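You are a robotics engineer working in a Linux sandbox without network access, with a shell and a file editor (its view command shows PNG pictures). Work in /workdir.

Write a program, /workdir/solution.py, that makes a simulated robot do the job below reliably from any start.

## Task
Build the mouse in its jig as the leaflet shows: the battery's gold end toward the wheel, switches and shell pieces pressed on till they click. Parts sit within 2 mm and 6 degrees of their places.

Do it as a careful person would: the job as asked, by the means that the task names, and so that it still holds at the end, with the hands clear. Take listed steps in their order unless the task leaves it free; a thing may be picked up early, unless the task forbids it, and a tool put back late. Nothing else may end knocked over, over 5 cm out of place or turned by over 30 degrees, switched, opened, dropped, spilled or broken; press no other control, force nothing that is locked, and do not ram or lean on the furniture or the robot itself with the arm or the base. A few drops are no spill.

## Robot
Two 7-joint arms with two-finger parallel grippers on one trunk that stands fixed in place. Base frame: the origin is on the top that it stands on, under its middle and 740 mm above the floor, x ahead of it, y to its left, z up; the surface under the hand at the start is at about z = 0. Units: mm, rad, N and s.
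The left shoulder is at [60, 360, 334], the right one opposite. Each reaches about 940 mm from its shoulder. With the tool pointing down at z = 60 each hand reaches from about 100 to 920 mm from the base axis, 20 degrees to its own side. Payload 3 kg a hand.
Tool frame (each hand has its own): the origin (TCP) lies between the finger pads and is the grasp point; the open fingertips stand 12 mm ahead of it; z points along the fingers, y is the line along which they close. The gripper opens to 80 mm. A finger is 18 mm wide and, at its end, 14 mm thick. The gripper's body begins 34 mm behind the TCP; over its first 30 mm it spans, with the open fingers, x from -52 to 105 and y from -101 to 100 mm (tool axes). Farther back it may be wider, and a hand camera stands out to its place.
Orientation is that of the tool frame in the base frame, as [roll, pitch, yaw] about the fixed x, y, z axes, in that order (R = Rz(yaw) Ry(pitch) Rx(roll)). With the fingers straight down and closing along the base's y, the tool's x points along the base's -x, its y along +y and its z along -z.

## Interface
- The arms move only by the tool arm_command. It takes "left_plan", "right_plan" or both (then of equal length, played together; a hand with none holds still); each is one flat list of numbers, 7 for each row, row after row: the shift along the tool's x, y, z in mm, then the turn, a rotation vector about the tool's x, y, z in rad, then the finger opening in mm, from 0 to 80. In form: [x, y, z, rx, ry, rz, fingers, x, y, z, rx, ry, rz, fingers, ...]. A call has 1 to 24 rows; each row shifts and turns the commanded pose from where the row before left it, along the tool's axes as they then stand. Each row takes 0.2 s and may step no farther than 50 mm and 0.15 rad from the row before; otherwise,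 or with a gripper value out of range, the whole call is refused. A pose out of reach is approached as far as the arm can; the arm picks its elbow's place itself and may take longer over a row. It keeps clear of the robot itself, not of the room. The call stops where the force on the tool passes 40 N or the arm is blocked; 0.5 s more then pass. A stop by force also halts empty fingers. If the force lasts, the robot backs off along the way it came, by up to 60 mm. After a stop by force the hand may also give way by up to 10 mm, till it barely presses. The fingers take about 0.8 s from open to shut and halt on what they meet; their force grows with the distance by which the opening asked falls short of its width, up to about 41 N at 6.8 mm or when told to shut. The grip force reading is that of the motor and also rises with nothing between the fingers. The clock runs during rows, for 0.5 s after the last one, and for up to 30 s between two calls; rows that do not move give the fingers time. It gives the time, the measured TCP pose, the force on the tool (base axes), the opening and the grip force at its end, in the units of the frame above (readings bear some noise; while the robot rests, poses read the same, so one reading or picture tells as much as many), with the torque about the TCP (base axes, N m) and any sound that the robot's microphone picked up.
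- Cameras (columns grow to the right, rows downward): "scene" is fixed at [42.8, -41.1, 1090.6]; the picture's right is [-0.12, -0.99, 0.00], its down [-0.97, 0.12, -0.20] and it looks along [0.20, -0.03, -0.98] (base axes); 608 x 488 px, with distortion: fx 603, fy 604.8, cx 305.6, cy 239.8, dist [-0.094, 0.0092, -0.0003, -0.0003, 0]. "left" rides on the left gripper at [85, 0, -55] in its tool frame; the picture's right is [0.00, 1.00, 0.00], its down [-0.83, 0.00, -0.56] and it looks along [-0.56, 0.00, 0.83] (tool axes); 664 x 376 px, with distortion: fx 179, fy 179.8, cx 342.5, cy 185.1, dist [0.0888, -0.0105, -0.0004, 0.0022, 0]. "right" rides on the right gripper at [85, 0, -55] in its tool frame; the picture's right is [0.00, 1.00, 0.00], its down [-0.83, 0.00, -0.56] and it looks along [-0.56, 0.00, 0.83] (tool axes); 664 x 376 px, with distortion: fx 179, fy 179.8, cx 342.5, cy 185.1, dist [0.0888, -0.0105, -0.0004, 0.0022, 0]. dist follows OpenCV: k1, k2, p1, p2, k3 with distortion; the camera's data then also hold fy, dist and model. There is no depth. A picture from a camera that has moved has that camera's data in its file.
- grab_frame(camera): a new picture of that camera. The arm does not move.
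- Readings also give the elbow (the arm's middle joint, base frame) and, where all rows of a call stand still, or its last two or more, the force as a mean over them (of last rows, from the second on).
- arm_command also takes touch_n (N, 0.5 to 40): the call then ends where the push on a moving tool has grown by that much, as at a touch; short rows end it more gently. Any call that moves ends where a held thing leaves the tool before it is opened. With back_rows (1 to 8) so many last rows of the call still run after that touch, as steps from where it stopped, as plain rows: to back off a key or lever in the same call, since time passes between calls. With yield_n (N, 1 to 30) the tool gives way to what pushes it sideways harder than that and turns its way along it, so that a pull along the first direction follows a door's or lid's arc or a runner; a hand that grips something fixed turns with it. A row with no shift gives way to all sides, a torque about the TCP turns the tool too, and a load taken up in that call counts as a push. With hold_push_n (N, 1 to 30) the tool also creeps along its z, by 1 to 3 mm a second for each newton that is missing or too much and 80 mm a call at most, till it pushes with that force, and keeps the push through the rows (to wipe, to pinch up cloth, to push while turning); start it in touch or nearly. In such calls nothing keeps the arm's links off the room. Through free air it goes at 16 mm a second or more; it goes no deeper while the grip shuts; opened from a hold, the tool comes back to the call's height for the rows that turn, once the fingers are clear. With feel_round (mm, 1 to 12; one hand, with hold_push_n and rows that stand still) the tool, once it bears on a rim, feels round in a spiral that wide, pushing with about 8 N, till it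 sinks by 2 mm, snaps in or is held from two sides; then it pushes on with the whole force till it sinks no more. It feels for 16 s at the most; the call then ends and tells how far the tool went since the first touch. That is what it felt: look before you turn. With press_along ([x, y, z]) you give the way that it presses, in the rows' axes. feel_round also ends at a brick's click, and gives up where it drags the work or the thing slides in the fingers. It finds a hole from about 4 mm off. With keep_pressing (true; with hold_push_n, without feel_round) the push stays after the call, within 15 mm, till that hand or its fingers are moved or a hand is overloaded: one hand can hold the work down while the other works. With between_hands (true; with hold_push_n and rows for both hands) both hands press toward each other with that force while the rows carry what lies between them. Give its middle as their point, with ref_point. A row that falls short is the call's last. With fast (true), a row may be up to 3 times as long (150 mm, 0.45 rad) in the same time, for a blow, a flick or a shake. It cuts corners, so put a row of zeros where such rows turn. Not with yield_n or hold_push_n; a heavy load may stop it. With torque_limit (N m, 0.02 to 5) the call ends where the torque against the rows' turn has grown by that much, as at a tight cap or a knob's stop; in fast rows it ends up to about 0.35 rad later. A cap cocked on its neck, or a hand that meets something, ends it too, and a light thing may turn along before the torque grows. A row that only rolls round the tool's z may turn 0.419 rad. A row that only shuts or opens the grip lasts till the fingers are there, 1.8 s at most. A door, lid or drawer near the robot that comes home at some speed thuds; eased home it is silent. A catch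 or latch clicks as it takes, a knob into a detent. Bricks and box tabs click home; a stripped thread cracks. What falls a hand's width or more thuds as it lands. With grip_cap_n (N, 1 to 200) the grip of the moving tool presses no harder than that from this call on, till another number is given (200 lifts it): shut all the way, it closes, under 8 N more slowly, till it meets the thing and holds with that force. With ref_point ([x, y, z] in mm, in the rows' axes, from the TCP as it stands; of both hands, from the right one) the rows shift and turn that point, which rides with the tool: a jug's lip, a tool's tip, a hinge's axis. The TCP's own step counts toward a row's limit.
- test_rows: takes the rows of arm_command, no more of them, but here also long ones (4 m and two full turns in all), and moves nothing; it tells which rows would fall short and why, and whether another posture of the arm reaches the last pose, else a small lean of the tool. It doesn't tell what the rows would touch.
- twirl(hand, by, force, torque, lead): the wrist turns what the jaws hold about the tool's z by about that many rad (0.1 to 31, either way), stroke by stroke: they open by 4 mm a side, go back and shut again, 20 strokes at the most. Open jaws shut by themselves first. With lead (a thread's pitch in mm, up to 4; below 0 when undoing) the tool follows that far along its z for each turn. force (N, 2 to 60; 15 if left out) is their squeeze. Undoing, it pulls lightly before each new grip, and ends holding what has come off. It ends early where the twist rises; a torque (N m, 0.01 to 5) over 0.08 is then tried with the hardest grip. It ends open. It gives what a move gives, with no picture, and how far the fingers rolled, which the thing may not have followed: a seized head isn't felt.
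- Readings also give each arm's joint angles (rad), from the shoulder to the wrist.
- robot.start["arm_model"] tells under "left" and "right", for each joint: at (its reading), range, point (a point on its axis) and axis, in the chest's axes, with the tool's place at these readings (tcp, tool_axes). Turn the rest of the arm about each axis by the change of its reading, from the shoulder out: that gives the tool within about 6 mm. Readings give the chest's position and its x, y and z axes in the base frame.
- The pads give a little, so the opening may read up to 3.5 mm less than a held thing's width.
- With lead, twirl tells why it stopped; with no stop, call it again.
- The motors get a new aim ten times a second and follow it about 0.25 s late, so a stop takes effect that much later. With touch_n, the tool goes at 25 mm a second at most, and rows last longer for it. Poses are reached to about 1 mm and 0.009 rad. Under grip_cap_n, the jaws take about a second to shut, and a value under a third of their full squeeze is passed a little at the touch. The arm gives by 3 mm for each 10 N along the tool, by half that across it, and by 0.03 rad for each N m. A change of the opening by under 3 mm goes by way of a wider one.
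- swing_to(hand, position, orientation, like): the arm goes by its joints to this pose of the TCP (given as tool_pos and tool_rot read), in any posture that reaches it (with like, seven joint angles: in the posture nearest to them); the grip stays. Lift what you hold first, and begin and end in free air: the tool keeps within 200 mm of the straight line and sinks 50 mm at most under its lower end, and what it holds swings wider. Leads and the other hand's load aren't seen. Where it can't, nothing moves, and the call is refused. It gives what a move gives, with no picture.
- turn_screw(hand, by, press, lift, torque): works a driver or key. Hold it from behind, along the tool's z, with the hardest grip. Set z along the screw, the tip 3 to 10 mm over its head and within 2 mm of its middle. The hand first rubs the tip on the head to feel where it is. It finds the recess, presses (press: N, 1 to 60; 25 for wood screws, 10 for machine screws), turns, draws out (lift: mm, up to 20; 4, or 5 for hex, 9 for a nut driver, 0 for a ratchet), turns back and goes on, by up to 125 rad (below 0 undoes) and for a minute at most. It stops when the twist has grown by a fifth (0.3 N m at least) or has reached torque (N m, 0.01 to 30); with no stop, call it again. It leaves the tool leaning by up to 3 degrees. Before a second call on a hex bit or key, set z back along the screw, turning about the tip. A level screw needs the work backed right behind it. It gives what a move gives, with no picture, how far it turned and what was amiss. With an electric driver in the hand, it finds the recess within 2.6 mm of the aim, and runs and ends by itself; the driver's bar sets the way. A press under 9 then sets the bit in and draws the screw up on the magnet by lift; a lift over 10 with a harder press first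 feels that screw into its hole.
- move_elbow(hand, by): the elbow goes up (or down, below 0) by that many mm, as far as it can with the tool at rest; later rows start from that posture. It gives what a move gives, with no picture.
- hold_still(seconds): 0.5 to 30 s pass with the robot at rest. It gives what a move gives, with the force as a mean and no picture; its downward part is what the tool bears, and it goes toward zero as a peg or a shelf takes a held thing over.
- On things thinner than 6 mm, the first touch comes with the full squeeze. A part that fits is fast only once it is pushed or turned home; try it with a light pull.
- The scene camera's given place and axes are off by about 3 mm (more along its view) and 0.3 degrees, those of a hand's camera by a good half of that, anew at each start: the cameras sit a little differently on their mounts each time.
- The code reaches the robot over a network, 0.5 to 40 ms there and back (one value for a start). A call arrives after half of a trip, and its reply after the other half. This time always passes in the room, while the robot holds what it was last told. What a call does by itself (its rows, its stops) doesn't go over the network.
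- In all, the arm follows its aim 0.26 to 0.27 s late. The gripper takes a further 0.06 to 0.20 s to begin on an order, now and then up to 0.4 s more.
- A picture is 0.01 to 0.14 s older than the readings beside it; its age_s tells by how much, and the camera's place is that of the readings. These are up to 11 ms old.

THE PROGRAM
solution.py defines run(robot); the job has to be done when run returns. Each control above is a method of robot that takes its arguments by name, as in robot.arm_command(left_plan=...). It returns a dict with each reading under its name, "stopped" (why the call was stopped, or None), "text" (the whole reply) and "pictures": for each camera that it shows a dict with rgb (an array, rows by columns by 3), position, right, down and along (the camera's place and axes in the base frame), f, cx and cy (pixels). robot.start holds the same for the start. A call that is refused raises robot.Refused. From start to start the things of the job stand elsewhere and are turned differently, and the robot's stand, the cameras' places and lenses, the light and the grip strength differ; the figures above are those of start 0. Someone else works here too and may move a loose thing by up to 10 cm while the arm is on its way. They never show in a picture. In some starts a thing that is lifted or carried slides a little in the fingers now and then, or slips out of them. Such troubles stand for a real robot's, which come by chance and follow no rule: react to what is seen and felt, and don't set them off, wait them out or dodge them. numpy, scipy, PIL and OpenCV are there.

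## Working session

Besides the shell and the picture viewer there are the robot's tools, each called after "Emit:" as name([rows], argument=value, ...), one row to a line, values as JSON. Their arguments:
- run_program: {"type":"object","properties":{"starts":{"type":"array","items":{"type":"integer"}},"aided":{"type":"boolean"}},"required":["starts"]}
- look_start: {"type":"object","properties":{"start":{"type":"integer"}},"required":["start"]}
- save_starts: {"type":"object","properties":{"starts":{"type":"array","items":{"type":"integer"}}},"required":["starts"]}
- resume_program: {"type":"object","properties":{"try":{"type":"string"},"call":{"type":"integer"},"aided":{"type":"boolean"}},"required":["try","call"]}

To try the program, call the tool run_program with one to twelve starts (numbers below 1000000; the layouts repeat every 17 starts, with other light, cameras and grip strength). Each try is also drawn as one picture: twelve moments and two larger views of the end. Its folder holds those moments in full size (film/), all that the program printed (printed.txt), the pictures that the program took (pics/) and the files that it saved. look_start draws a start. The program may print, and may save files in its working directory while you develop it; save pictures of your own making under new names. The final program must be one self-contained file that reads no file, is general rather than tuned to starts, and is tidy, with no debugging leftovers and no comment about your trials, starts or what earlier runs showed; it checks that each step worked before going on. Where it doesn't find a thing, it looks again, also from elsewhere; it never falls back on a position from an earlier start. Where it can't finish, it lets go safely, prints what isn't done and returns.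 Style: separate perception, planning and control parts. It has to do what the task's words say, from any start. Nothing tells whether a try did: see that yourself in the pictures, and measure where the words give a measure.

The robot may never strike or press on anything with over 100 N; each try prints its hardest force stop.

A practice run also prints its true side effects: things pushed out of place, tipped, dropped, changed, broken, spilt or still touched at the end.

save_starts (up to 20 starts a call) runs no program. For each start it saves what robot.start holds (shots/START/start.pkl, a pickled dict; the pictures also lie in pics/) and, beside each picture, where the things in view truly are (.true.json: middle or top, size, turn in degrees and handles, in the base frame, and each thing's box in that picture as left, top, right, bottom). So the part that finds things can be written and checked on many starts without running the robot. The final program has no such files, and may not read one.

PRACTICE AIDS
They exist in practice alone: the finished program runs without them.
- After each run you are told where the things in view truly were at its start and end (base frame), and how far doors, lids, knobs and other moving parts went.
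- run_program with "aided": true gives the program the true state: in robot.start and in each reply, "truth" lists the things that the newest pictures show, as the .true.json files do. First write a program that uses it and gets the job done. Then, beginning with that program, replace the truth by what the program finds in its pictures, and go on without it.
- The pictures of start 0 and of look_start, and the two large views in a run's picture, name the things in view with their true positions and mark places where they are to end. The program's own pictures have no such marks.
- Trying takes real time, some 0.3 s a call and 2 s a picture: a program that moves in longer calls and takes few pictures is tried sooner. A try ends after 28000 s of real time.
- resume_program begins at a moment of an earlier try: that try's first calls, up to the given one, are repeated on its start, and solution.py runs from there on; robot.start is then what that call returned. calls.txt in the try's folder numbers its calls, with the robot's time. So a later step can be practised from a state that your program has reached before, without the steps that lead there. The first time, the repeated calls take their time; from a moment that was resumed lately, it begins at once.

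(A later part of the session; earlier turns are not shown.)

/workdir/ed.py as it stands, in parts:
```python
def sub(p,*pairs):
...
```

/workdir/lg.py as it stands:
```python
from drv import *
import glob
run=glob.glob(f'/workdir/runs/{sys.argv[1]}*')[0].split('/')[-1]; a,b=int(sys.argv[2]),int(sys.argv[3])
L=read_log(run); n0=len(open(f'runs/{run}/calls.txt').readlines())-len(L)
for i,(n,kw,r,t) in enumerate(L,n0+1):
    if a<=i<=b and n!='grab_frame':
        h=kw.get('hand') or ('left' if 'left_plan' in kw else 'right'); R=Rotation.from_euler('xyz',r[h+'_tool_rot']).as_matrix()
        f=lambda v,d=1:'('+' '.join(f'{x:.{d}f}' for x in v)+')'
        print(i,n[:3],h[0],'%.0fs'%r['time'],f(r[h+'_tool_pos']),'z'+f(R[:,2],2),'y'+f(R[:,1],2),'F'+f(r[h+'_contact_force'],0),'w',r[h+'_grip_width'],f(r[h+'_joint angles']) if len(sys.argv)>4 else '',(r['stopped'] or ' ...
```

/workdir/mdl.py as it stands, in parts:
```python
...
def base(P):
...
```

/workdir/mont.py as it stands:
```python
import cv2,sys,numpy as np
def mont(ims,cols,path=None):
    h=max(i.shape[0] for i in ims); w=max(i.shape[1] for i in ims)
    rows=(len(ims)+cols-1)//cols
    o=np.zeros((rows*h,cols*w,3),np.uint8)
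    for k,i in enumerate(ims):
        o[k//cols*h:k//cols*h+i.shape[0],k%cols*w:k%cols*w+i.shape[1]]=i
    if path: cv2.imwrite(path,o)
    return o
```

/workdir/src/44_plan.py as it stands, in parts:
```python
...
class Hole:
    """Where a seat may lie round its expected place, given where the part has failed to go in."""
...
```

```bash
cd /workdir && cat lib.py dev_a.py ed.py ot.sh; python lg.py 031_start54 856 864
```

```text
"""dev: loads all src parts into one namespace"""
import os
for _v in('OMP_NUM_THREADS','OPENBLAS_NUM_THREADS'): os.environ[_v]='1'
import glob as _g, pickle, time, sys
for _f in sorted(_g.glob('/workdir/src/*.py')):
    exec(compile(open(_f).read(),_f,'exec'),globals())
np.set_printoptions(precision=2,suppress=True,linewidth=170)
from mont import mont
MR=turn(-Z*np.pi/2)
LOG=None
class Logged:
    """wraps the robot, logs all calls"""
    def __init__(s,robot):
        global LOG; LOG=s
        s._r=robot; s.start=robot.start; s.Refused=robot.Refused; s.n=0; s.truth={}; s.f=open('log.pkl','wb'); s.t0=time.time(); s.fits=0
        pickle.dump({k:v for k,v in s.start.items() if k!='pictures'},open('start.pkl','wb'))
    setbacks=0
    def setback(s):
        s.setbacks+=1
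        if s.setbacks>6: raise KeyError("dev setbacks")
        return ''
    def __getattr__(s,name):
        def f(**kw):
            t=time.time()
            if s.n>1400 or t-s.t0>7000: raise KeyError("dev limit")
            try: r=getattr(s._r,name)(**kw)
            except s.Refused as e:
                print('  REFUSED',s.n,name,*[np.array(kw[k]) for k in('hand','position') if k in kw]); raise
            s.n+=1
            pickle.dump((name,kw,{k:v for k,v in r.items() if k!='pictures'},time.time()-t),s.f); s.f.flush()
            s.last=r
            return r
        return f
def read_log(run):
    f=open(f'/workdir/runs/{run}/log.pkl','rb'); o=[]
    try:
        while 1: o.append(pickle.load(f))
    except EOFError: return o
def overlay(v,shape,T,px=360,g=.7,edges=True):
    k=px/v.size; im=cv2.resize((255*(np.clip(v.rgb,0,255)/255)**g).astype(np.uint8)[...,::-1],(px,px),interpolation=cv2.INTER_CUBIC).copy()
    if edges:
        o=v.outline(shape,T,max(.5,5/k/v.scale))
        for p in (o.pixels+.5)*k-.5: cv2.circle(im,tuple(np.int32(p*16)),8,(0,255,255),-1,cv2.LINE_AA,4)
    return im
def make_arms(robot):
    rd=dict(robot.start)
    room=Room([np.array(rd['arm_model'][h]['point'][0])+rd['chest position'] for h in('left','right')])
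    L,R=[Arm(robot,h,rd,room) for h in('left','right')]; L.other=R; R.other=L
    return L,R,room
TRUE={'sensor lens':LENS,'mouse circuit board':CIRCUIT,'red microswitch':SWITCH,'scroll wheel':WHEEL,'mouse battery':BATTERY,'steel weight':WEIGHT,'orange speed key':KEY,'nose strip':NOSE,'left mouse button':LEFT_BUTTON,'right mouse button':RIGHT_BUTTON,'teal palm cover':COVER}
def pstr(T): return f'{T[:3,3].round(2)} {np.degrees(turn_vector(T[:3,:3])).round(1)}'
def dstr(a,b,p=np.zeros(3)): return f'{(apply(a,p)-apply(b,p)).round(2)} {np.degrees(difference(a,b)[1]).round(1)}'
def pack(p):
    q=Picture.__new__(Picture); q.__dict__.update(p.__dict__); q.rgb=cv2.imencode('.png',p.rgb.astype(np.uint8))[1]; q.open=None; return q
def unpack(q):
    q.rgb=cv2.imdecode(q.rgb,1).astype(np.float32); q.open=np.ones(q.rgb.shape[:2],np.float32); return q
_best_fit=best_fit; _views_of=views_of; LASTV=None; TAG=['']
def views_of(*a,**k):
    global LASTV; LASTV=(a,k); return _views_of(*a,**k)
def best_fit(kind,views,*a,**k):
    f=_best_fit(kind,views,*a,**k); f.views=None
    if kind is BASE: return f
    global TILES
    TILES=[overlay(v,kind.shape,f.pose,300) for v in views]
    cv2.putText(TILES[0],f'{LOG.n if LOG else 0} {TAG[0]} {kind.name} e{f.evidence:.0f} q{f.quality:.2f}',(2,14),0,.45,(255,255,255))
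    if LOG:
        LOG.fits+=1; os.makedirs('fit',exist_ok=True); mont(TILES,len(TILES),f'fit/{LOG.n:04d}_{LOG.fits:03d}.jpg')
    return f
_picture=HandCamera.picture
def _pic(self,data):
    p=_picture(self,data); p.call=data.get('call')
    if LOG and p.call:
        os.makedirs('cam',exist_ok=True); pickle.dump((p.pose,data['side'],data['widths'],{k:v[1] for k,v in data['hands'].items()},{k:v for k,v in data.items() if k not in('rgb','hands')}),open(f'cam/{p.call}.pkl','wb'))
    return p
HandCamera.picture=_pic
_shot=Arm.shot
def _sh(self):
    d=_shot(self); d.update(call=LOG.n,side=self.side,widths={a.side:a.width for a in(self,self.other)}); return d
Arm.shot=_sh
@functools.cache
def pic_files(run):
    calls=[int(l.split()[0]) for l in open(f'/workdir/runs/{run}/calls.txt') if 'grab_frame' in l]
    files=sorted((f for f in _g.glob(f'/workdir/runs/{run}/pics/*.png') if '/000_' not in f),key=lambda f:int(f.split('/')[-1].split('_')[0]))
    return dict(zip(calls[::-1],files[::-1]))
def load_pic(run,call):
    T,side,w,h,d=pickle.load(open(f'/workdir/runs/{run}/cam/{call}.pkl','rb'))
    d['rgb']=cv2.imread(pic_files(run)[call])[...,::-1]; d['hands']={k:(w[k],h[k]) for k in h}
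    p=Picture(d,T); p.call=call; p.data=d; return p

def dump(b):
    K=lambda f:f and (KINDS.index(f.kind),f.pose,f.evidence,f.quality,f.sure)
    pickle.dump(dict(jig=b.bench.jig,base=b.bench.base,loose=[K(f) for f in b.bench.loose],fitted={STEPS.index(s):K(f) for s,f in b.bench.fitted.items()},arms=[(a.camera.error,a.camera.bias,a.aim,a.opening,K(a.held)) for a in b.arms]),open(f'state_{LOG.n}.pkl','wb')); return ''
def clock(): return f'[{time.time()-LOG.t0:.0f}s cpu {time.process_time():.0f}s]'

def truly(f):
    T=[t for t in LOG.last.get('truth') or [] if TRUE.get(t['name']) is f.kind]
    if not T: return ''
    t=min(T,key=lambda t:np.linalg.norm(t['centre']-f.centre)); return f"true {(t['centre']-f.centre).round(1)} yaw {t['yaw']} tilt {t.get('tilt')}"
import sys; sys.path.insert(0,'/workdir')
from drv import *
def run(robot):
    out=sys.stdout; sys.stdout=open('out.txt','w',1)
    try: lib.run(Logged(robot))
    except Exception: traceback.print_exc(file=sys.stdout)
    print(lib.LOG.n,clock()); sys.stdout=out
    L=open('out.txt').readlines(); print(''.join([l[:110].rstrip()+'\n' for l in L if l.startswith('!!')][-12:]+L[-2:]))
def sub(p,*pairs):
    import glob
    p=p if p.endswith('.py') else glob.glob(f'/workdir/src/{p}*')[0]
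    s=open(p).read()
    for a,b in zip(pairs[::2],pairs[1::2]):
        if isinstance(a,tuple):
            i=s.index(a[0]); j=s.index(a[1],i) if a[1] else len(s); s=s[:i]+b+s[j:]
        else:
            assert a in s,(p,a); s=s.replace(a,b)
    open(p,'w').write(s)
#!/bin/bash
# ot.sh RUN from to : lines of out.txt between step headers with call numbers in [from,to)
awk -v a=$2 -v b=$3 '/^[0-9]+ /{n=$1} n>=a && n<b' runs/$1/out.txt | grep -v REFUSED | sed -E 's/\[[0-9]+s cpu [0-9]+s\]//; s/ +/ /g; s/\[ /[/g; s/ \]/]/g; s/array//g' | cut -c1-170
856 swi l 1555s (349.3 -2.9 110.3) z(0.01 -0.50 -0.86) y(-1.00 -0.02 -0.00) F(-0 -1 1) w 8.4   
857 arm l 1556s (369.4 -2.6 62.3) z(0.01 -0.50 -0.86) y(-1.00 -0.02 -0.00) F(0 -0 0) w 12.3   
859 arm l 1557s (368.9 -11.8 45.1) z(0.01 -0.50 -0.86) y(-1.00 -0.02 -0.00) F(0 0 -0) w 12.3   
860 swi l 1558s (369.6 -14.7 41.5) z(0.01 -0.50 -0.86) y(-1.00 -0.02 -0.00) F(0 -0 -0) w 12.3   
861 swi l 1559s (370.0 -20.5 30.7) z(0.01 -0.50 -0.86) y(-1.00 -0.02 -0.00) F(-0 0 1) w 12.3   
862 arm l 1560s (370.0 -20.1 31.6) z(0.01 -0.50 -0.86) y(-1.00 -0.02 0.00) F(0 0 1) w 4.2  ft hand): the force on the tool passed its limit a 
863 arm l 1562s (348.5 -3.2 110.6) z(0.01 -0.50 -0.86) y(-1.00 -0.02 -0.00) F(0 0 0) w 4.2   
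```

```bash
cd /workdir && cat > e.py <<'EOF'
from ed import sub
sub('62','hole, error = Hole(), np.zeros(3)','hole, error = Hole(self.bench.base[:3, :3], step.doubt), np.zeros(3)',
'foot[2] < max(step.lead - 2, (step.lead + step.drop) / 2):','foot[2] < step.gate:')
EOF
python e.py && ./ot.sh 031_start54 800 900 | tail -30; cat src/20_view.py src/24_fit.py
```

```text
 grasp left [0.06 -0.26 -0.24] [-0. -0.1 0.1] width 3.9 of 4.8 [0. 0.5 -0.8] 0
 held 1 [-0.4 0.35 -0.38] [0.7 -0.4 0.1] 0 -0.01 3.9
 laid 847 [370. -25. 19.] [0.06 0. -1.33] [-0. -0. 0.1] [0.01 0. 1.]
 examined 854 [370. -25. 19.] 189 2 False ('lens', ([370. , -24.3, 19.4]), 1.13)
 again 1.2 0.25 cost 15.2
 grasp left [0.06 0.14 0.29] [0.2 0.1 -0.] width 4.2 of 4.8 [0.5 0.2 0.6] 0
 held 1 [-0.2 0.33 -0.17] [0.4 -0. 0.2] 0 0.01 4.2
 laid 867 [370. -25. 19.] [-0.34 -0.49 -1.35] [0. -0.1 0.1] [0.01 0. 1.]
 examined 874 [370. -25. 19.] 187 2 False ('lens', ([369.5, -25.5, 19.3]), 1.16)
 again 1.24 0.31 cost 15.2
 grasp left [-0.22 -0.03 -0.03] [-0.2 -0. -0.1] width 4.0 of 4.8 [0.6 0.3 0.4] 0
 held 1 [-0.24 0.13 -0.24] [-0.1 0.1 0.1] -1 -0.05 4.0
 laid 887 [370. -25. 19.] [-0.24 -0.32 -1.27] [-0. 0. 0.2] [0.01 0. 1.]
 examined 894 [370. -25. 19.] 187 2 False ('lens', ([369.3, -25. , 19.1]), 1.14)
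 again 1.16 0.18 cost 15.2
 grasp left [-0.15 -0.13 0.48] [-0.1 -0. 0.] width 3.9 of 4.8 [0. -0.2 -0.3] 0
 held 1 [0.12 0.21 0.19] [0.4 -0.2 0.1] 2 0.08 3.9
 laid 907 [370. -26. 19.] [0.16 -0.51 -1.47] [-0. 0.1 0.1] [0.01 -0. 1.]
 examined 914 [370. -26. 19.] 186 2 False ('lens', ([369.8, -25.9, 19.6]), 1.14)
 again 1.24 0.16 cost 15.2
 grasp left [-0.18 -0.22 -0.52] [-0.1 0.1 -0.2] width 4.1 of 4.8 [0.6 -1.1 -0.1] 0
 held 1 [-0.22 0.35 -0.18] [0.4 -0.1 0.2] -1 -0.03 4.0
 laid 926 [370. -25. 23.] [0.07 -0.35 -1.47] [0.1 -0.2 0.1] [-0.5 0. 0.86]
 examined 933 [370. -25. 23.] 186 2 False ('lens', ([371.5, -20.6, 19.8]), 1.23)
 again 1.25 0.34 cost 15.3
 grasp left [-0.34 -0.44 0.15] [0.1 -0.2 0.1] width 4.3 of 4.8 [0. 0.2 -0.6] 0
 held 1 [0.14 0.3 0.18] [0.2 0.1 0.3] 5 0.18 4.3
 laid 946 [370. -25. 19.] [0.07 0.09 -1.14] [-0.2 0.2 -0.1] [0.01 -0. 1.]
 examined 953 [370. -25. 19.] 187 2 False ('lens', ([369.2, -25.3, 18.7]), 1.03)
!! 953 no grasp was found with which it can be seated
# =============================================================================
# PERCEPTION: cameras, drawing shapes, and fitting them to pictures
# =============================================================================

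def stated_pose(data):
    axes = np.column_stack([data["right"], data["down"], data["along"]])
    return pose(Rotation.from_matrix(axes).as_matrix(), data["position"])


COLOUR_AXES = np.float32([(0.33, 0.34, 0.33), (1, -1, 0), (0.5, 0.5, -1)])
BOARD_TINT = np.float32([0.165, 0.265])
TABLE_SHINE = 0.5
# Each colour's tint, and the least and most brightness that it has beside the work board's.
PALETTE = {DARK: (0, -0.035, -9, 0.15), GREY: (0.01, 0.01, -1, 1), STEEL: (0.02, 0, -1, 9),
           GREEN: (-0.52, 0.07, -9, 0.6), RED: (0.8, 0.45, -9, 9), ORANGE: (0.5, 0.85, -9, 9),
           TEAL: (-0.65, -0.36, -9, 9), BLUE: (-0.34, -0.67, -9, 9), GOLD: (0.225, 0.85, -9, 9),
           CREAM: (0.015, 0.015, -0.25, 9), CLEAR: (-0.07, -0.1, -0.35, 9), BROWN: (*BOARD_TINT, -0.6, 0.6)}


def tones(rgb):
    """Brightness, red against green and yellow against blue, all as logarithms."""
    return np.log(np.maximum(rgb, 0) + 12) @ COLOUR_AXES.T


def ramp(values, zero, one):
    return np.clip((values - zero) / (one - zero), 0, 1)


def resemblance(tone, colour):
    """How well (0 to 1) tones suit a colour, in light, shade or gloss."""
    tint, (darkest, brightest) = np.float32(PALETTE[colour][:2]), PALETTE[colour][2:]
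    depth = np.linalg.norm(tint)
    share = np.clip(tone[..., 1:] @ tint / depth ** 2, 0.5 if depth > 0.3 else 1, 1.6)
    spread = 0.05 + 0.13 * share * depth
    hue = ramp(np.linalg.norm(tone[..., 1:] - share[..., None] * tint, axis=-1), 2.5 * spread, spread)
    return (hue * ramp(tone[..., 0], darkest - 0.3, darkest) * ramp(tone[..., 0], brightest + 0.3, brightest)).astype(np.float32)


class Picture:
    """A camera's picture with the camera's pose (x right, y down, z along its view)."""

    def __init__(self, data, at):
        self.pose = at
        self.rgb = np.asarray(data["rgb"], np.float32)
        self.focal = np.array([data["f"], data.get("fy", data["f"])])
        self.middle = np.array([data["cx"], data["cy"]])
        self.distortion = data.get("dist", np.zeros(5))
        self.hands = data.get("hands", {})
        self.open = np.ones(self.rgb.shape[:2], np.float32)

    def cast(self):
        """The brightness of the work board and the tint of the grey table in this picture."""
        tone = tones(cv2.resize(self.rgb, None, fx=0.2, fy=0.2, interpolation=cv2.INTER_AREA)).reshape(-1, 3)
        guesses = np.r_[tone - (0, *BOARD_TINT), tone - (TABLE_SHINE, 0, 0)]
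        trust, cast = np.repeat([1, 0.05], len(tone)), np.array([4.7, 0, 0.07])
        for spread in (0.06, 0.05, 0.04, 0.03):
            weights = trust * np.exp(-np.square((guesses - cast) / (0.6, spread, spread)).sum(1)) + 1e-9
            cast = weights @ guesses / weights.sum()
        return np.float32(cast)

    def project(self, points):
        local = apply(inverse(self.pose), points)
        x, y = np.moveaxis(local[..., :2] / np.maximum(local[..., 2:], 1), -1, 0)
        k1, k2, p1, p2, k3 = self.distortion
        r2 = np.minimum(x * x + y * y, 5)
        gain = 1 + r2 * (k1 + r2 * (k2 + r2 * k3))
        skew = 2 * np.clip(p1 * y + p2 * x, -0.1, 0.1)
        return np.stack([x * (gain + skew) + p2 * r2, y * (gain + skew) + p1 * r2], -1) * self.focal + self.middle

    def sample(self, grid):
        """The colours seen toward a grid of points, and where they are seen at all."""
        pixels = np.clip(self.project(grid), -9, 9999).astype(np.float32)
        return (cv2.remap(self.rgb, pixels, None, cv2.INTER_CUBIC, borderMode=cv2.BORDER_REPLICATE),
                cv2.remap(self.open, pixels, None, cv2.INTER_LINEAR) > 0.99)


def spread_out(counts):
    """For runs of the given lengths: each element's run, and its place in that run."""
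    run = np.repeat(np.arange(len(counts)), counts)
    return run, np.arange(len(run)) - (np.cumsum(counts) - counts)[run]


def lookup(image, pixels):
    pixels = np.asarray(pixels, np.float32)
    flat = pixels.reshape(len(pixels), -1, 2)
    values = cv2.remap(image, flat, None, cv2.INTER_LINEAR) if len(flat) else np.zeros(0)
    return values.reshape(pixels.shape[:-1] + image.shape[2:])


@dataclass
class Outline:
    """Points on the visible edges of a shape, in the shape's frame and in a view."""
    points: np.ndarray
    pixels: np.ndarray
    across: np.ndarray
    lengths: np.ndarray
    outer: np.ndarray
    crease: np.ndarray
    ends: np.ndarray
    shares: np.ndarray
    faces: np.ndarray


class Lens:
    """An ideal camera that looks from `position` straight at `target`."""

    def __init__(self, position, target, radius, scale, right=X):
        along = unit(target - position)
        self.pose = pose(tool_axes(along, np.cross(along, right)), position)
        self.scale, self.size = scale, int(2 * radius * scale) + 1
        self.focal = scale * np.linalg.norm(target - position)
        self.middle = (self.size - 1) / 2
        self.cover = np.zeros(self.size ** 2, np.int64)

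    def pixels(self, local):
        return local[..., :2] / np.maximum(local[..., 2:], 1) * self.focal + self.middle

    def project(self, points):
        return self.pixels(apply(inverse(self.pose), points))

    def depths(self, shape, at):
        """For each pixel, the nearness of the shape (high bits) and the number of its triangle plus one."""
        relative = inverse(self.pose) @ at
        local, normals = apply(relative, shape.vertices), shape.normals @ relative[:3, :3].T
        levels = shape.levels + normals @ relative[:3, 3]
        front = np.flatnonzero((levels < -1e-3) & (local[shape.triangles, 2].min(1) > 5))
        corners = self.pixels(local)[shape.triangles[front]]
        corners = np.take_along_axis(corners, np.argsort(corners[..., 1], 1)[..., None], 1)
        top, bottom = np.clip(np.ceil(corners[:, ::2, 1]), 0, self.size).astype(int).T
        run, row = spread_out(bottom - top)
        row += top[run]
        a, b, c = corners[run].transpose(1, 2, 0)

        def crossing(p, q):
            return p[0] + (q[0] - p[0]) * (row - p[1]) / np.maximum(q[1] - p[1], 1e-9)

        sides = np.sort([crossing(a, c), np.where(row < b[1], crossing(a, b), crossing(b, c))], 0)
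        left, right = np.clip(np.ceil(sides), 0, self.size).astype(int)
        face = front[run]
        slope = normals[face] / levels[face, None] * (1e9 / self.focal)
        first = slope[:, 0] * (left - self.middle) + slope[:, 1] * (row - self.middle) + slope[:, 2] * self.focal
        span, column = spread_out(right - left)
        nearness = (first[span] + slope[span, 0] * column).astype(np.int64)
        result = np.zeros(self.size ** 2, np.int64)
        np.maximum.at(result, (row * self.size + left)[span] + column, nearness << 16 | face[span] + 1)
        return result

    def hide_behind(self, shape, at):
        self.cover = np.maximum(self.cover, self.depths(shape, at) >> 16 << 16)

    def draw(self, shape, at):
        """The number of the shape's triangle seen in each pixel, or -1."""
        return ((np.maximum(self.cover, self.depths(shape, at)) & 0xFFFF) - 1).reshape(self.size, self.size)

    def outline(self, shape, at, spacing=0.7):
        faces = self.draw(shape, at)
        relative = inverse(self.pose) @ at
        ends, pairs, sharp = shape.edges
        facing = (shape.normals @ inverse(relative)[:3, 3] > shape.levels)[pairs].sum(1)
        shown = (facing == 1) | (sharp & (facing == 2))
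        ends, slack = ends[shown], np.where(sharp[shown], 0.35, 1.3)
        tips = self.pixels(apply(relative, shape.vertices))[ends]
        along = tips[:, 1] - tips[:, 0]
        lengths = np.minimum(np.linalg.norm(along, axis=1) / self.scale, 150)
        counts = np.ceil(lengths / spacing).astype(int)
        edge, place = spread_out(counts)
        shares = ((place + 0.5) / counts[edge])[:, None]
        points = shape.vertices[ends[edge, 0]] * (1 - shares) + shape.vertices[ends[edge, 1]] * shares
        pixels = self.pixels(apply(relative, points))
        across = unit(along[edge, ::-1] * (1, -1))
        beside = np.clip(np.round(pixels + np.array([-1.1, 1.1])[:, None, None] * across), 0, self.size - 1)
        seen = faces[beside[..., 1].astype(int), beside[..., 0].astype(int)]
        touching = (seen >= 0) & (np.abs((shape.normals[seen] * points).sum(-1) - shape.levels[seen]) < slack[edge])
        crease = touching.all(0) & (shape.colours[seen[0]] == shape.colours[seen[1]])
        flat = crease & ((shape.normals[seen[0]] * shape.normals[seen[1]]).sum(1) > 0.85)
        keep = touching.any(0) & ~flat & (np.abs(pixels - self.middle).max(1) < self.middle - 2)
        across[seen[0] < 0] *= -1
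        columns = points, pixels, across, (lengths / np.maximum(counts, 1))[edge], (seen < 0).any(0), crease, ends[edge], shares
        return Outline(*(column[keep] for column in columns), faces)


def edge_measures(gx, gy, cosine, sine):
    """The strength (0 to 1) of an edge across a direction, and how truly it lies across that."""
    normal = np.sqrt(np.square(gx * cosine + gy * sine) @ np.ones(3, np.float32))
    askew = np.square(gx * sine - gy * cosine) @ np.ones(3, np.float32)
    return normal / (normal + 0.04), normal ** 2 / (normal ** 2 + 4 * askew + 1e-9)


class View(Lens):
    """The part of a picture round one point, free of distortion, with its colour gradients."""

    def __init__(self, picture, target, radius, frame=np.eye(4), finest=5.0):
        camera = inverse(frame) @ picture.pose
        depth = max(apply(inverse(camera), target)[2], 20)
        self.sharpness = picture.focal[0] / depth
        super().__init__(camera[:3, 3], target, radius, np.clip(1.5 * self.sharpness, 2.0, finest), camera[:3, 0])
        steps = (np.arange(self.size) - self.middle) / self.scale
        grid = np.dstack([*np.meshgrid(steps, steps), np.full((self.size, self.size), self.focal / self.scale)])
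        self.rgb, seen = picture.sample(apply(frame @ self.pose, grid))
        self.seen = cv2.erode(seen.astype(np.float32), np.ones((5, 5)))
        grain = self.scale / self.sharpness
        channels = cv2.GaussianBlur(self.rgb @ COLOUR_AXES.T, (0, 0), 0.5 * grain)
        light = cv2.GaussianBlur(channels[..., 0], (0, 0), 5 * grain) + 25
        gain = (self.seen * grain / light)[..., None]
        self.gradient = [cv2.Scharr(channels, -1, *order, scale=1 / 32) * gain for order in ((1, 0), (0, 1))]
        self.inset = 1.2 * grain
        self.tone = tones(cv2.GaussianBlur(self.rgb, (0, 0), 0.5 * grain)) - picture.cast
        self.resemblance = functools.cache(functools.partial(resemblance, self.tone))

    def blind(self):
        """Where the middle of the view is hidden or outside the picture."""
        return (self.seen < 0.5) | ((self.cover >> 16).reshape(self.seen.shape) > 1e9 * self.scale / self.focal)

    def likeness(self, kind):
        return np.maximum(np.max([self.resemblance(c) for c in np.unique(kind.shape.colours)], 0), kind.mirrors)

    def edge_strength(self, outline, offsets):
        """How strong an edge (0 to 1) runs parallel to the outline at these offsets (mm) across it."""
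        across = outline.across[:, None].astype(np.float32)
        pixels = outline.pixels[:, None] + across * (offsets[:, None] * self.scale)
        return edge_measures(*(lookup(g, pixels) for g in self.gradient), across[..., :1], across[..., 1:])

    def match(self, outline, reach):
        """For each outline point: how far off (mm) the likeliest edge within reach lies, and its weight."""
        reach = max(reach, 1.3 / self.sharpness)
        count = int(np.ceil(reach * self.scale * 1.5))
        offsets = np.linspace(-reach, reach, 2 * count + 1)
        strength, parallel = self.edge_strength(outline, offsets)
        before, middle, after = strength[:, :-2], strength[:, 1:-1], strength[:, 2:]
        merit = (middle >= before) * (middle > after) * middle ** 2 * parallel[:, 1:-1]
        best = np.arange(len(merit)), (merit * np.exp(-1.2 * (offsets[1:-1] / reach) ** 2)).argmax(1)
        nudge = (after[best] - before[best]) / np.maximum(2 * (2 * middle[best] - before[best] - after[best]), 1e-6)
        weights = merit[best] * outline.lengths * np.where(outline.crease, 0.5, 1)
        return offsets[1:-1][best[1]] + np.clip(nudge, -0.5, 0.5) * reach / count, weights
def sphere_points(count):
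    z = np.linspace(1, -1, 2 * count + 1)[1::2]
    angles = np.arange(count) * np.pi * (3 - np.sqrt(5))
    return np.c_[np.sqrt(1 - z * z) * np.cos(angles), np.sqrt(1 - z * z) * np.sin(angles), z]


ASPECTS = sphere_points(260)
EDGE_DIRECTIONS = 16
CHANCE = 0.08


@functools.cache
def template(shape, aspect, count=72):
    """Points spread over the edges that show from one side, the edges' directions there, and their length."""
    side = ASPECTS[aspect]
    lens = Lens(shape.centre + 115 * side, shape.centre, 1.2 * shape.radius + 2, 3.0, np.cross(side, Z + 0.01))
    outline = lens.outline(shape, np.eye(4))
    total = np.cumsum(outline.lengths * np.where(outline.crease, 0.4, 1))
    chosen = np.searchsorted(total, (np.arange(count) + 0.5) * total[-1] / count)
    tangents = unit(np.diff(shape.vertices[outline.ends[chosen]], axis=1)[:, 0])
    sense = ((tangents @ lens.pose[:3, :2])[:, ::-1] * (1, -1) * outline.across[chosen]).sum(1)
    return outline.points[chosen], tangents * np.where(sense < 0, -1, 1)[:, None], total[-1]


def edge_maps(view, kind, slack):
    """For each outward direction, how well an edge of the part would suit each pixel."""
    angles = np.arange(EDGE_DIRECTIONS) * 2 * np.pi / EDGE_DIRECTIONS
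    likeness, (gx, gy), maps = view.likeness(kind), view.gradient, []
    disc = cv2.getStructuringElement(cv2.MORPH_ELLIPSE, (2 * max(1, round(slack * view.scale)) + 1,) * 2)
    for c, s in zip(np.cos(angles).tolist(), np.sin(angles).tolist()):
        strength, parallel = edge_measures(gx, gy, c, s)
        inside = cv2.warpAffine(likeness, np.array([(1, 0, c * view.inset), (0, 1, s * view.inset)]), likeness.shape)
        merit = cv2.blur(cv2.dilate(strength * parallel * inside, disc), (3, 3))
        maps.append(np.where(view.blind, 2 * CHANCE, merit))
    return np.array(maps, np.float32)


def search(kind, views, poses, shifts, slack, keep):
    """The few best among all the poses, each tried with all the shifts."""
    shape, poses = kind.shape, np.asarray(poses)
    centres = poses[:, :3, :3] @ shape.centre + poses[:, :3, 3]
    scores = np.zeros((len(poses), len(shifts)), np.float32)
    for view in views:
        offsets = np.round(view.project(centres.mean(0) + shifts) - view.project(centres.mean(0))).astype(np.int32)
        border = int(np.abs(offsets).max()) + 1
        maps = np.pad(edge_maps(view, kind, slack), ((0, 0), (border, border), (border, border)), constant_values=CHANCE)
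        size = maps.shape[1]
        aspects = (np.einsum("ni,nij->nj", view.pose[:3, 3] - centres, poses[:, :3, :3]) @ ASPECTS.T).argmax(1)
        for aspect in np.unique(aspects):
            points, tangents, length = template(shape, aspect)
            group = np.flatnonzero(aspects == aspect)
            pixels, further = (view.project(apply_each(poses[group], p)) for p in (points, points + 0.1 * tangents))
            outward = np.arctan2(*np.moveaxis((further - pixels) * (-1, 1), -1, 0))
            layers = np.round(outward * EDGE_DIRECTIONS / (2 * np.pi)).astype(int) % EDGE_DIRECTIONS
            places = (np.clip(np.round(pixels), 0, view.size - 1).astype(int) + border) @ (1, size) + layers * size ** 2
            for i, place in zip(group, places):
                scores[i] += length * (maps.take(place[:, None] + offsets @ (1, size)).mean(0) - 2 * CHANCE)
    found = []
    for i in np.argsort(-scores.max(1))[:12 * keep]:
        at = shifted(poses[i], shifts[scores[i].argmax()])
        if len(found) < keep and not any(mismatch(kind, at, other) < 2.5 * slack for other in found):
            found.append(at)
    return found


def twin_nearest(kind, at, target):
    """Of the poses that look like `at`, the one nearest to the target."""
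    twins = at @ np.array(kind.symmetries)
    at = twins[np.einsum("nij,ij->n", twins[:, :3, :3], target[:3, :3]).argmax()]
    if kind.round_about is not None:
        at = at @ pose(turn(kind.round_about * turn_vector(at[:3, :3].T @ target[:3, :3])))
    return at


def mismatch(kind, a, b):
    """How far apart the part's farthest points are in two poses."""
    vertices = kind.shape.vertices
    return np.linalg.norm(apply(twin_nearest(kind, a, b), vertices) - apply(b, vertices), axis=1).max()


LOOSE = np.array([5, 5, 5, 0.3, 0.3, 0.3])
TIGHT = LOOSE / 25
RESTING = LOOSE * (1, 1, 0.04, 0.01, 0.01, 1)


def refine(shape, views, at, reaches=(1.5, 1.0, 0.7, 0.5, 0.5), leeway=LOOSE, expected=None):
    """Moves the pose till the shape's edges lie on those in the views; `leeway` ties it to the expected pose."""
    expected = at if expected is None else expected
    for reach in reaches:
        centre = apply(at, shape.centre)
        stiffness = np.diag(0.05 / np.square(leeway))
        pull = stiffness @ np.r_[apply(expected, shape.centre) - centre, difference(expected, at)[1]]
        for view in views:
            outline = view.outline(shape, at)
            if not len(outline.points):
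                continue
            misses, weights = view.match(outline, reach)
            weights = weights / (1 + (misses / (0.4 * reach)) ** 2) * min(view.sharpness / 2, 1) ** 2
            points = apply(at, outline.points)
            local = apply(inverse(view.pose), points)
            normals = np.c_[outline.across, -(outline.across * local[:, :2]).sum(1) / local[:, 2]]
            normals = normals * (view.focal / view.scale / local[:, 2:]) @ view.pose[:3, :3].T
            jacobian = np.c_[normals, np.cross(points - centre, normals)]
            stiffness += jacobian.T @ (jacobian * weights[:, None])
            pull += jacobian.T @ (weights * misses)
        step = np.linalg.solve(stiffness, pull)
        at = shifted(turned_about(at, step[3:], centre), step[:3])
    return at


@dataclass(eq=False)
class Find:
    """A part's pose as seen. `evidence` grows with the length of edge it explains; `quality` is near 1 for a true one."""
    kind: Kind
    pose: np.ndarray
    evidence: float = 0.0
    quality: float = 0.0
    sure: bool = False
    steady: bool = False
    misses: int = 0

    @property
    def centre(self):
        return apply(self.pose, self.kind.shape.centre)

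    @property
    def marks(self):
        return apply(self.pose, thinned(self.kind.shape.skin, self.kind.shape.radius / 1.5))


def drift(a, b, camera):
    """How far apart two finds of one part look to a camera."""
    rays = [unit(apply(find.pose, find.kind.shape.vertices) - camera[:3, 3]) for find in (a, b)]
    return np.linalg.norm(rays[0] - rays[1], axis=1).mean() * np.linalg.norm(a.centre - camera[:3, 3])


def judge(kind, views, at):
    evidence = length = 0
    for view in views:
        outline = view.outline(kind.shape, at)
        if not len(outline.points):
            continue
        likeness = view.likeness(kind)
        strength, parallel = view.edge_strength(outline, np.array([-0.25, 0, 0.25]))
        inside = lookup(likeness, outline.pixels - outline.across * view.inset)
        weights = outline.lengths * np.where(outline.crease, 0.4, 1) * lookup(view.seen, outline.pixels)
        evidence += weights @ ((strength * parallel).max(1) * inside - CHANCE)
        colours = np.r_[kind.shape.colours, -1][outline.faces]
        for colour in np.unique(kind.shape.colours):
            body = cv2.erode(np.float32(colours == colour), np.ones((5, 5))) * view.seen
            evidence -= 0.1 * (1 - kind.mirrors) ** 2 * (body * (1 - view.resemblance(colour))).sum() / view.scale ** 2
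        length += weights.sum()
    return Find(kind, at, evidence / len(views), evidence / (length + 10) / kind.clarity)


def best_fit(kind, views, guesses, leeway=LOOSE, expected=None):
    finds = [judge(kind, views, refine(kind.shape, views, at, (1.6, 1.0, 0.7), leeway)) for at in guesses]
    finds = sorted(finds, key=lambda find: -find.evidence)[:2]
    finds = [judge(kind, views, refine(kind.shape, views, find.pose, (1.0, 0.7, 0.5, 0.5), leeway, expected))
             for find in finds]
    return max(finds, key=lambda find: find.evidence)


def views_of(pictures, centre, radius, holder=None, things=()):
    """Views of a point, given in the base frame or in the holder's tool frame, with what hides it."""
    views = []
    for picture in pictures:
        frame = picture.hands[holder][1] if holder else np.eye(4)
        view = View(picture, centre, radius, frame)
        for shape, at in [*((hand_shape(opening), at) for opening, at in picture.hands.values()), *things]:
            view.hide_behind(shape, inverse(frame) @ at)
        views.append(view)
    return views


def lattice(step, *reaches):
    """Points within an ellipsoid round the origin."""
    axes = [np.arange(-int(reach / step), int(reach / step) + 1) * step for reach in reaches]
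    points = np.stack(np.meshgrid(*axes), -1).reshape(-1, 3)
    return points[np.linalg.norm(points / np.maximum(reaches, 1e-6), axis=1) < 1.05]


def distinct_ups(kind, ups):
    """Leaves out the directions that the part's symmetry makes alike."""
    kept = []
    for up in ups:
        if kind.round_about is not None:
            along = up @ kind.round_about
            up = along * kind.round_about + np.sqrt(max(1 - along ** 2, 0)) * (X if kind.round_about[2] else Z)
        if all((np.array(kind.symmetries)[:, :3, :3] @ up @ other).max() < 0.99 for other in kept):
            kept.append(up)
    return kept


def lying(kind, up, heading, ground):
    """The pose in which the part rests over a point on the ground, with its direction `up` pointing up."""
    rotation = turn(Z * heading) @ tool_axes(up, Y if abs(up[1]) < 0.9 else X).T
    lowest = (kind.shape.vertices @ up).min()
    return pose(rotation, ground - rotation @ kind.shape.centre * (1, 1, 0) - lowest * Z)


def find_lying(kind, pictures, ground, reach, things, any_way=False):
    """The part's pose near a point on the ground: at rest there, or else leaning in any way."""
    views = views_of(pictures, ground + Z * 0.45 * kind.shape.radius, 1.25 * kind.shape.radius + reach, things=things)
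    slack = max(0.6, kind.shape.radius / 25)
    ups = distinct_ups(kind, ASPECTS if any_way else kind.rests + kind.shape.rests)
    poses = [lying(kind, up, heading, ground) for up in ups for heading in np.arange(0, 2 * np.pi, np.pi / 20)]
    shifts = lattice(1.6 * slack, reach, reach, 0)
    if any_way:
        shifts = lattice(2 * slack, reach, reach, 9)
        shifts = shifts[shifts[:, 2] > -3]
    return best_fit(kind, views, search(kind, views, poses, shifts, slack, 14 if any_way else 6),
                    LOOSE if any_way else LOOSE * (1, 1, 0.1, 0.3, 0.3, 1))


def find_near(kind, pictures, expected, things, holder=None, reach=(4, 4, 4), sway=(0.2, 0.2, 0.2), leeway=LOOSE,
              fine=False):
    """The part's pose near the expected one, in the base frame or in the holder's tool frame."""
    centre = apply(expected, kind.shape.centre)
    views = views_of(pictures, centre, 1.15 * kind.shape.radius + max(reach), holder, things)
    slack, twist_step = (0.7, 0.015) if fine else (max(0.6, kind.shape.radius / 30), 0.1)
    poses = [turned_about(expected, twist, centre) for twist in lattice(twist_step, *sway)]
    guesses = search(kind, views, poses, lattice(1.6 * slack, *reach), slack, 4)
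    find = best_fit(kind, views, [expected] + guesses, leeway, expected)
    find.pose = twin_nearest(kind, find.pose, expected)
    return find
```

```bash
cd /workdir && cat src/26_survey.py; cat drv.py
```

```text
SHADE = 0.25
TABLE_EDGE = -55.0


def find_jig(picture):
    """The rough pose of the dark oval base on the brown board, or None."""
    grid = flat_grid((400, 0, -BOARD_LOW[2]), 450, 700, 0.5)
    rgb, seen = picture.sample(grid)
    tone = tones(cv2.GaussianBlur(rgb, (0, 0), 1)) - picture.cast
    dark, brown = (resemblance(tone, colour) * seen for colour in (DARK, BROWN))
    best = 0, None, None
    for heading in np.arange(0, np.pi, np.pi / 36):
        radius = np.linalg.norm(flat_grid(0, 90, 90, 0.5) @ turn(Z * heading) / (29, 57, 1), axis=2)
        inside, ring = np.float32(radius < 1), np.float32(np.abs(radius - 1.3) < 0.2)
        score = cv2.filter2D(dark, -1, inside / inside.sum()) * cv2.filter2D(brown, -1, ring / ring.sum()) ** 2
        if score.max() > best[0]:
            best = score.max(), grid.reshape(-1, 3)[score.argmax()], heading
    score, middle, heading = best
    if score < 0.55:
        return None
    jigs = [pose(turn(Z * (heading + flip + more)), middle) for flip in (0, np.pi) for more in np.arange(-20, 21) / 100]
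    points, votes = grid[::2, ::2, :], ((brown - 0.3) * seen)[::2, ::2]
    return max(jigs, key=lambda jig: votes[box_distance(apply(inverse(jig), points - Z), BOARD_LOW, BOARD_HIGH) < 0].sum())


def running_median(image, seen, length=25, step=6):
    """The median of what is seen over a long stretch of each row."""
    coarse, hidden = image[:, step // 2::step], ~seen[:, step // 2::step, None]
    coarse = np.where(hidden, np.float32(hidden.cumsum(1) % 2 * 18 - 9), coarse)
    return np.repeat(ndimage.median_filter(coarse, (1, length, 1), mode="mirror"), step, 1)


def oddness(tone, ground, seen):
    """How much the tones stand out from those of the ground; soft shadows and the ground's own edges count for little."""
    lowest, highest = cv2.erode(ground, disc(2)), cv2.dilate(ground, disc(2))
    change = tone - np.clip(tone, lowest, highest)
    change *= seen[..., None] & (np.abs(change) < 5)
    light, tint = change[..., 0], np.linalg.norm(change[..., 1:], axis=-1)
    sharp = np.sqrt(cv2.GaussianBlur(np.square(light - cv2.GaussianBlur(light, (0, 0), 2.5)), (0, 0), 1.2))
    even = cv2.dilate((highest - lowest)[..., 0], disc(2)) < 0.3
    return np.maximum(np.hypot(light - np.clip(light, -SHADE, 0), 2.5 * tint), np.minimum(3.5 * sharp, 0.25) * even)


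def disc(radius):
    return cv2.getStructuringElement(cv2.MORPH_ELLIPSE, (2 * radius + 1,) * 2)


def crosses_boxes(start, ends, boxes):
    """Whether the straight ways from one point to many pass through any of the boxes."""
    shares = (boxes - start) / (ends - start + 1e-9)[..., None, None, :]
    return (np.maximum(shares.min(-2).max(-1), 0) < np.minimum(shares.max(-2).min(-1), 1)).any(-1)


def usual_weight(kind):
    """How much such a part usually stands out, summed over its area."""
    return 1.2 * kind.shape.radius ** 1.7


def has_colours(picture, place, kind):
    view = View(picture, place, 13)
    return np.max([view.resemblance(colour) for colour in kind.colours], 0).sum() / view.scale ** 2 > 0.35 * usual_weight(kind)


def merit(find):
    return find.evidence * (1 - 0.4 / find.quality) if find else 0


@dataclass(eq=False)
class Spot:
    """A patch that stands out from the ground: its points on the map, their tones, and how much each stands out."""
    camera: np.ndarray
    points: np.ndarray
    tones: np.ndarray
    weights: np.ndarray

    @property
    def weight(self):
        return self.weights.sum()

    def distance(self, point):
        return min(np.linalg.norm(self.points - point, axis=1).min(), np.linalg.norm(self.points.mean(0) - point))

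    def share_of(self, kind):
        return self.weights * np.maximum(np.max([resemblance(self.tones, c) for c in kind.colours], 0), 0.6 * (kind is WEIGHT))

    def promise(self, kind):
        """From 0 to 1: whether enough of the patch, and not far too much, has the colours of such a part."""
        usual = usual_weight(kind)
        return min(self.share_of(kind).sum() / usual, 1) * min(6 * usual / self.weight, 1) ** 0.3

    def place(self, kind, level):
        """Where on the ground such a part would lie."""
        weights = self.share_of(kind) + 1e-6
        some = self.points[::1 + len(self.points) // 200]
        near = np.linalg.norm(some[:, None] - self.points, axis=2) < 1.5 * kind.shape.radius
        middle = np.average(self.points, 0, weights * near[(near @ weights).argmax()])
        middle += (self.camera - middle) * (level + 0.4 * kind.shape.radius - middle[2]) / (self.camera[2] - middle[2])
        return np.r_[middle[:2], level]


class GroundMap:
    """A picture laid flat at the board's height, a millimetre to the pixel, with what stands out in it."""

    def __init__(self, picture, bench):
        self.bench, self.camera = bench, picture.pose[:3, 3]
        half = 6 * int(0.24 * self.camera[2])
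        self.frame = bench.jig @ pose(None, (apply(inverse(bench.jig), self.camera) - half) * (1, 1, 0))
        self.grid = apply(self.frame, np.dstack([*np.meshgrid(*[np.arange(2 * half)] * 2), np.zeros((2 * half,) * 2)]))
        rgb, seen = picture.sample(self.grid)
        coarse = self.grid[3::6, 3::6]
        rays = coarse[:, :, None] + (self.camera - coarse)[:, :, None] * np.linspace(-0.06, 0.9, 13)[:, None]
        hidden = (bench.room.distance(rays) < 5).any(2) | (coarse[..., 0] < TABLE_EDGE)
        for opening, at in picture.hands.values():
            boxes = hand_boxes(opening)[:-CAMERA_BOXES] + np.array([(-2,), (2,)])
            hidden |= crosses_boxes(apply(inverse(at), self.camera), apply(inverse(at), coarse), boxes)
        seen &= cv2.resize(np.float32(hidden), seen.shape) < 0.3
        self.tone = tones(cv2.GaussianBlur(rgb, (0, 0), 0.7)) - picture.cast
        bare = seen & ~self.covered(bench.things(), 0)
        grounds = running_median(self.tone, bare), running_median(self.tone.swapaxes(0, 1), bare.T).swapaxes(0, 1)
        self.oddness = np.minimum(*(oddness(self.tone, ground, seen) for ground in grounds))
        self.seen = seen & (unit(self.camera - self.grid)[..., 2] > 0.57)

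    def pixels(self, points):
        flat = self.camera + (points - self.camera) * (self.camera[2] - self.frame[2, 3]) / (self.camera[2] - points[..., 2:])
        return tuple(np.clip(np.round(apply(inverse(self.frame), flat)[..., 1::-1]), 0, len(self.grid) - 1).astype(int).T)

    def covered(self, things, margin):
        mask = np.zeros(self.grid.shape[:2], np.uint8)
        for shape, at in things:
            mask[self.pixels(apply(at, shape.skin))] = 1
        return cv2.dilate(mask, disc(1 + margin)) > 0

    def shows(self, points, margin=10):
        return cv2.erode(np.uint8(self.seen), disc(margin))[self.pixels(points)] > 0

    def spots(self):
        """The patches that none of the known things explains."""
        oddness = self.oddness * (self.seen & ~self.covered(self.bench.things(), 3))
        mask = cv2.morphologyEx(np.uint8(oddness > 0.16), cv2.MORPH_OPEN, np.ones((2, 2)))
        labels, found = ndimage.label(cv2.dilate(mask, disc(2)))[0] * mask, []
        for pixels in ndimage.value_indices(labels, ignore_value=0).values():
            points = self.grid[pixels]
            at_corner = (np.abs(apply(inverse(self.bench.jig), points.mean(0)) - (BOARD_LOW, BOARD_HIGH)).min(0) < 20).all()
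            found.append(Spot(self.camera, points, self.tone[pixels], np.minimum(oddness[pixels] - 0.12, 0.6) / (1 + 9 * at_corner)))
        return [spot for spot in found if spot.weight > 7]

    def spot_at(self, place):
        """The strongest spot close to a place, or None."""
        middle = self.grid[self.pixels(place)]
        near = [spot for spot in self.spots() if spot.distance(middle) < 25]
        return max(near, key=lambda spot: spot.weight, default=None)

    def accounts_for(self, find, spot):
        """Whether the part, lying as found, would make the spot or a fair share of it."""
        made = spot.weights @ self.covered([(find.kind.shape, find.pose)], 2)[self.pixels(spot.points)]
        return made > 0.3 * min(spot.weight, usual_weight(find.kind))

    def identify(self, spot, pictures, kinds, sought, any_way):
        """The part that best explains a spot in pictures from several sides, or None. The sought kind may be fainter."""
        finds = []
        for kind in (kind for kind in kinds if spot.promise(kind) > (0.1 if any_way else 0.04)):
            reach = 8 + 0.5 * kind.shape.radius
            around = spot.place(kind, self.frame[2, 3]) + lattice(reach, reach, reach, 0)
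            for level in np.unique(self.bench.level(around).round(1))[:1 if any_way else 2]:
                finds.append(find_lying(kind, pictures, spot.place(kind, level), reach, self.bench.scenery(), any_way))
        finds = [find for find in finds if find.quality > 0.4 and self.accounts_for(find, spot) and self.bench.is_possible(find)]
        finds = [find for find in finds if find.quality > 0.7 or merit(find) > (3 if find.kind is sought else 10)]
        return max(finds, key=lambda find: merit(find) * (1.3 if find.kind is sought else 1), default=None)


class Hunt:
    """The state of one search over the table: what has been seen and which places have been examined."""

    def __init__(self, bench, start, half_width, reach):
        self.bench, self.start = bench, start
        points = apply(bench.jig, flat_grid((0, -50, 0), half_width, 280, 0.05).reshape(-1, 3))
        points[:, 2] = bench.level(points)
        points = points[np.linalg.norm(points - start, axis=1) < reach]
        self.unseen = points[(points[:, 0] > -10) & (bench.room.distance(points + 5 * Z) > 5)]
        self.maps, self.examined = [], []

    def add(self, ground, target):
        self.maps.append(ground)
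        self.unseen = self.unseen[~ground.shows(self.unseen)]
        self.give_up(target)

    def give_up(self, target):
        self.unseen = self.unseen[np.linalg.norm(self.unseen - target, axis=1) > 50]

    def next_target(self):
        """Where a picture would show most of what is unseen, preferably near the start; None when all is seen."""
        if len(self.unseen) < 5:
            return None
        gain = cKDTree(self.unseen).query_ball_point(self.unseen, 110, return_length=True)
        return self.unseen[(gain / (80 + np.linalg.norm(self.unseen - self.start, axis=1))).argmax()]

    def best_lead(self, kinds):
        """How promising (0 to 2) the best spot not yet examined is for these kinds, and its place."""
        leads = [(min(spot.weight / 60, 1) + max(map(spot.promise, kinds)), spot) for ground in self.maps for spot in ground.spots()
                 if all(spot.distance(ground.grid[ground.pixels(place)]) > 10 for place in self.examined)]
        if not leads:
            return 0, None
        value, spot = max(leads, key=lambda lead: lead[0] + 1e-5 * lead[1].weight)
        kind = max(KINDS, key=lambda kind: spot.promise(kind) * kind.shape.radius)
        return value, spot.place(kind, self.bench.level(spot.points.mean(0))) + 0.4 * kind.shape.radius * Z
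"""dev driver"""
from lib import *
import lib, traceback
def restore(b,run,call):
    s=pickle.load(open(f'/workdir/runs/{run}/state_{call}.pkl','rb')); F=lambda k:k and Find(KINDS[k[0]],*k[1:])
    b.bench.set_jig(s['jig']); b.bench.base=s.get('base',s['jig']); b.bench.loose=[F(k) for k in s['loose']]; b.bench.fitted={STEPS[i]:F(k) for i,k in s['fitted'].items()}
    for a,v in zip(b.arms,s['arms']): a.camera.error,a.camera.bias,a.aim,a.opening=v[:4]; a.held=F(v[4])
    b.scout.last_seen=b.bench.jig[:3,3]
def from_truth(b,truth):
    w=np.array([t for t in truth if 'wheel' in t['name']][0]['centre'])-(5,85,14)
    b.bench.set_jig(pose(MR,w))
    for t in truth:
        if t['name'] in TRUE:
            k=TRUE[t['name']]; c=np.array(t['centre']); up=min(k.rests+k.shape.rests,key=lambda u:abs(u[2]-np.cos(np.radians(t.get('tilt',0))))) if k is not BATTERY else Z
            b.bench.loose.append(Find(k,lying(k,up,0,np.r_[c[:2],b.bench.level(c)]) if k is not WHEEL else b.bench.jig@WHEEL_STAND))
def true_of(b,kind):
    return [(apply(inverse(b.bench.jig),t['centre']).round(1),t['yaw'],t.get('tilt')) for t in lib.LOG.last.get('truth') or [] if TRUE.get(t['name']) is kind]
class Fake:
    Refused=RuntimeError
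    def __init__(s,run,call):
        s.start=pickle.load(open(f'/workdir/runs/{run}/start.pkl','rb'))
        L=read_log(run); n0=len(open(f'/workdir/runs/{run}/calls.txt').readlines())-len(L)
        for n,kw,r,t in L[:call-n0]: s.start.update(r)
def offline(run,call,state):
    b=Builder(Fake(run,call)); restore(b,run,state); return b
```

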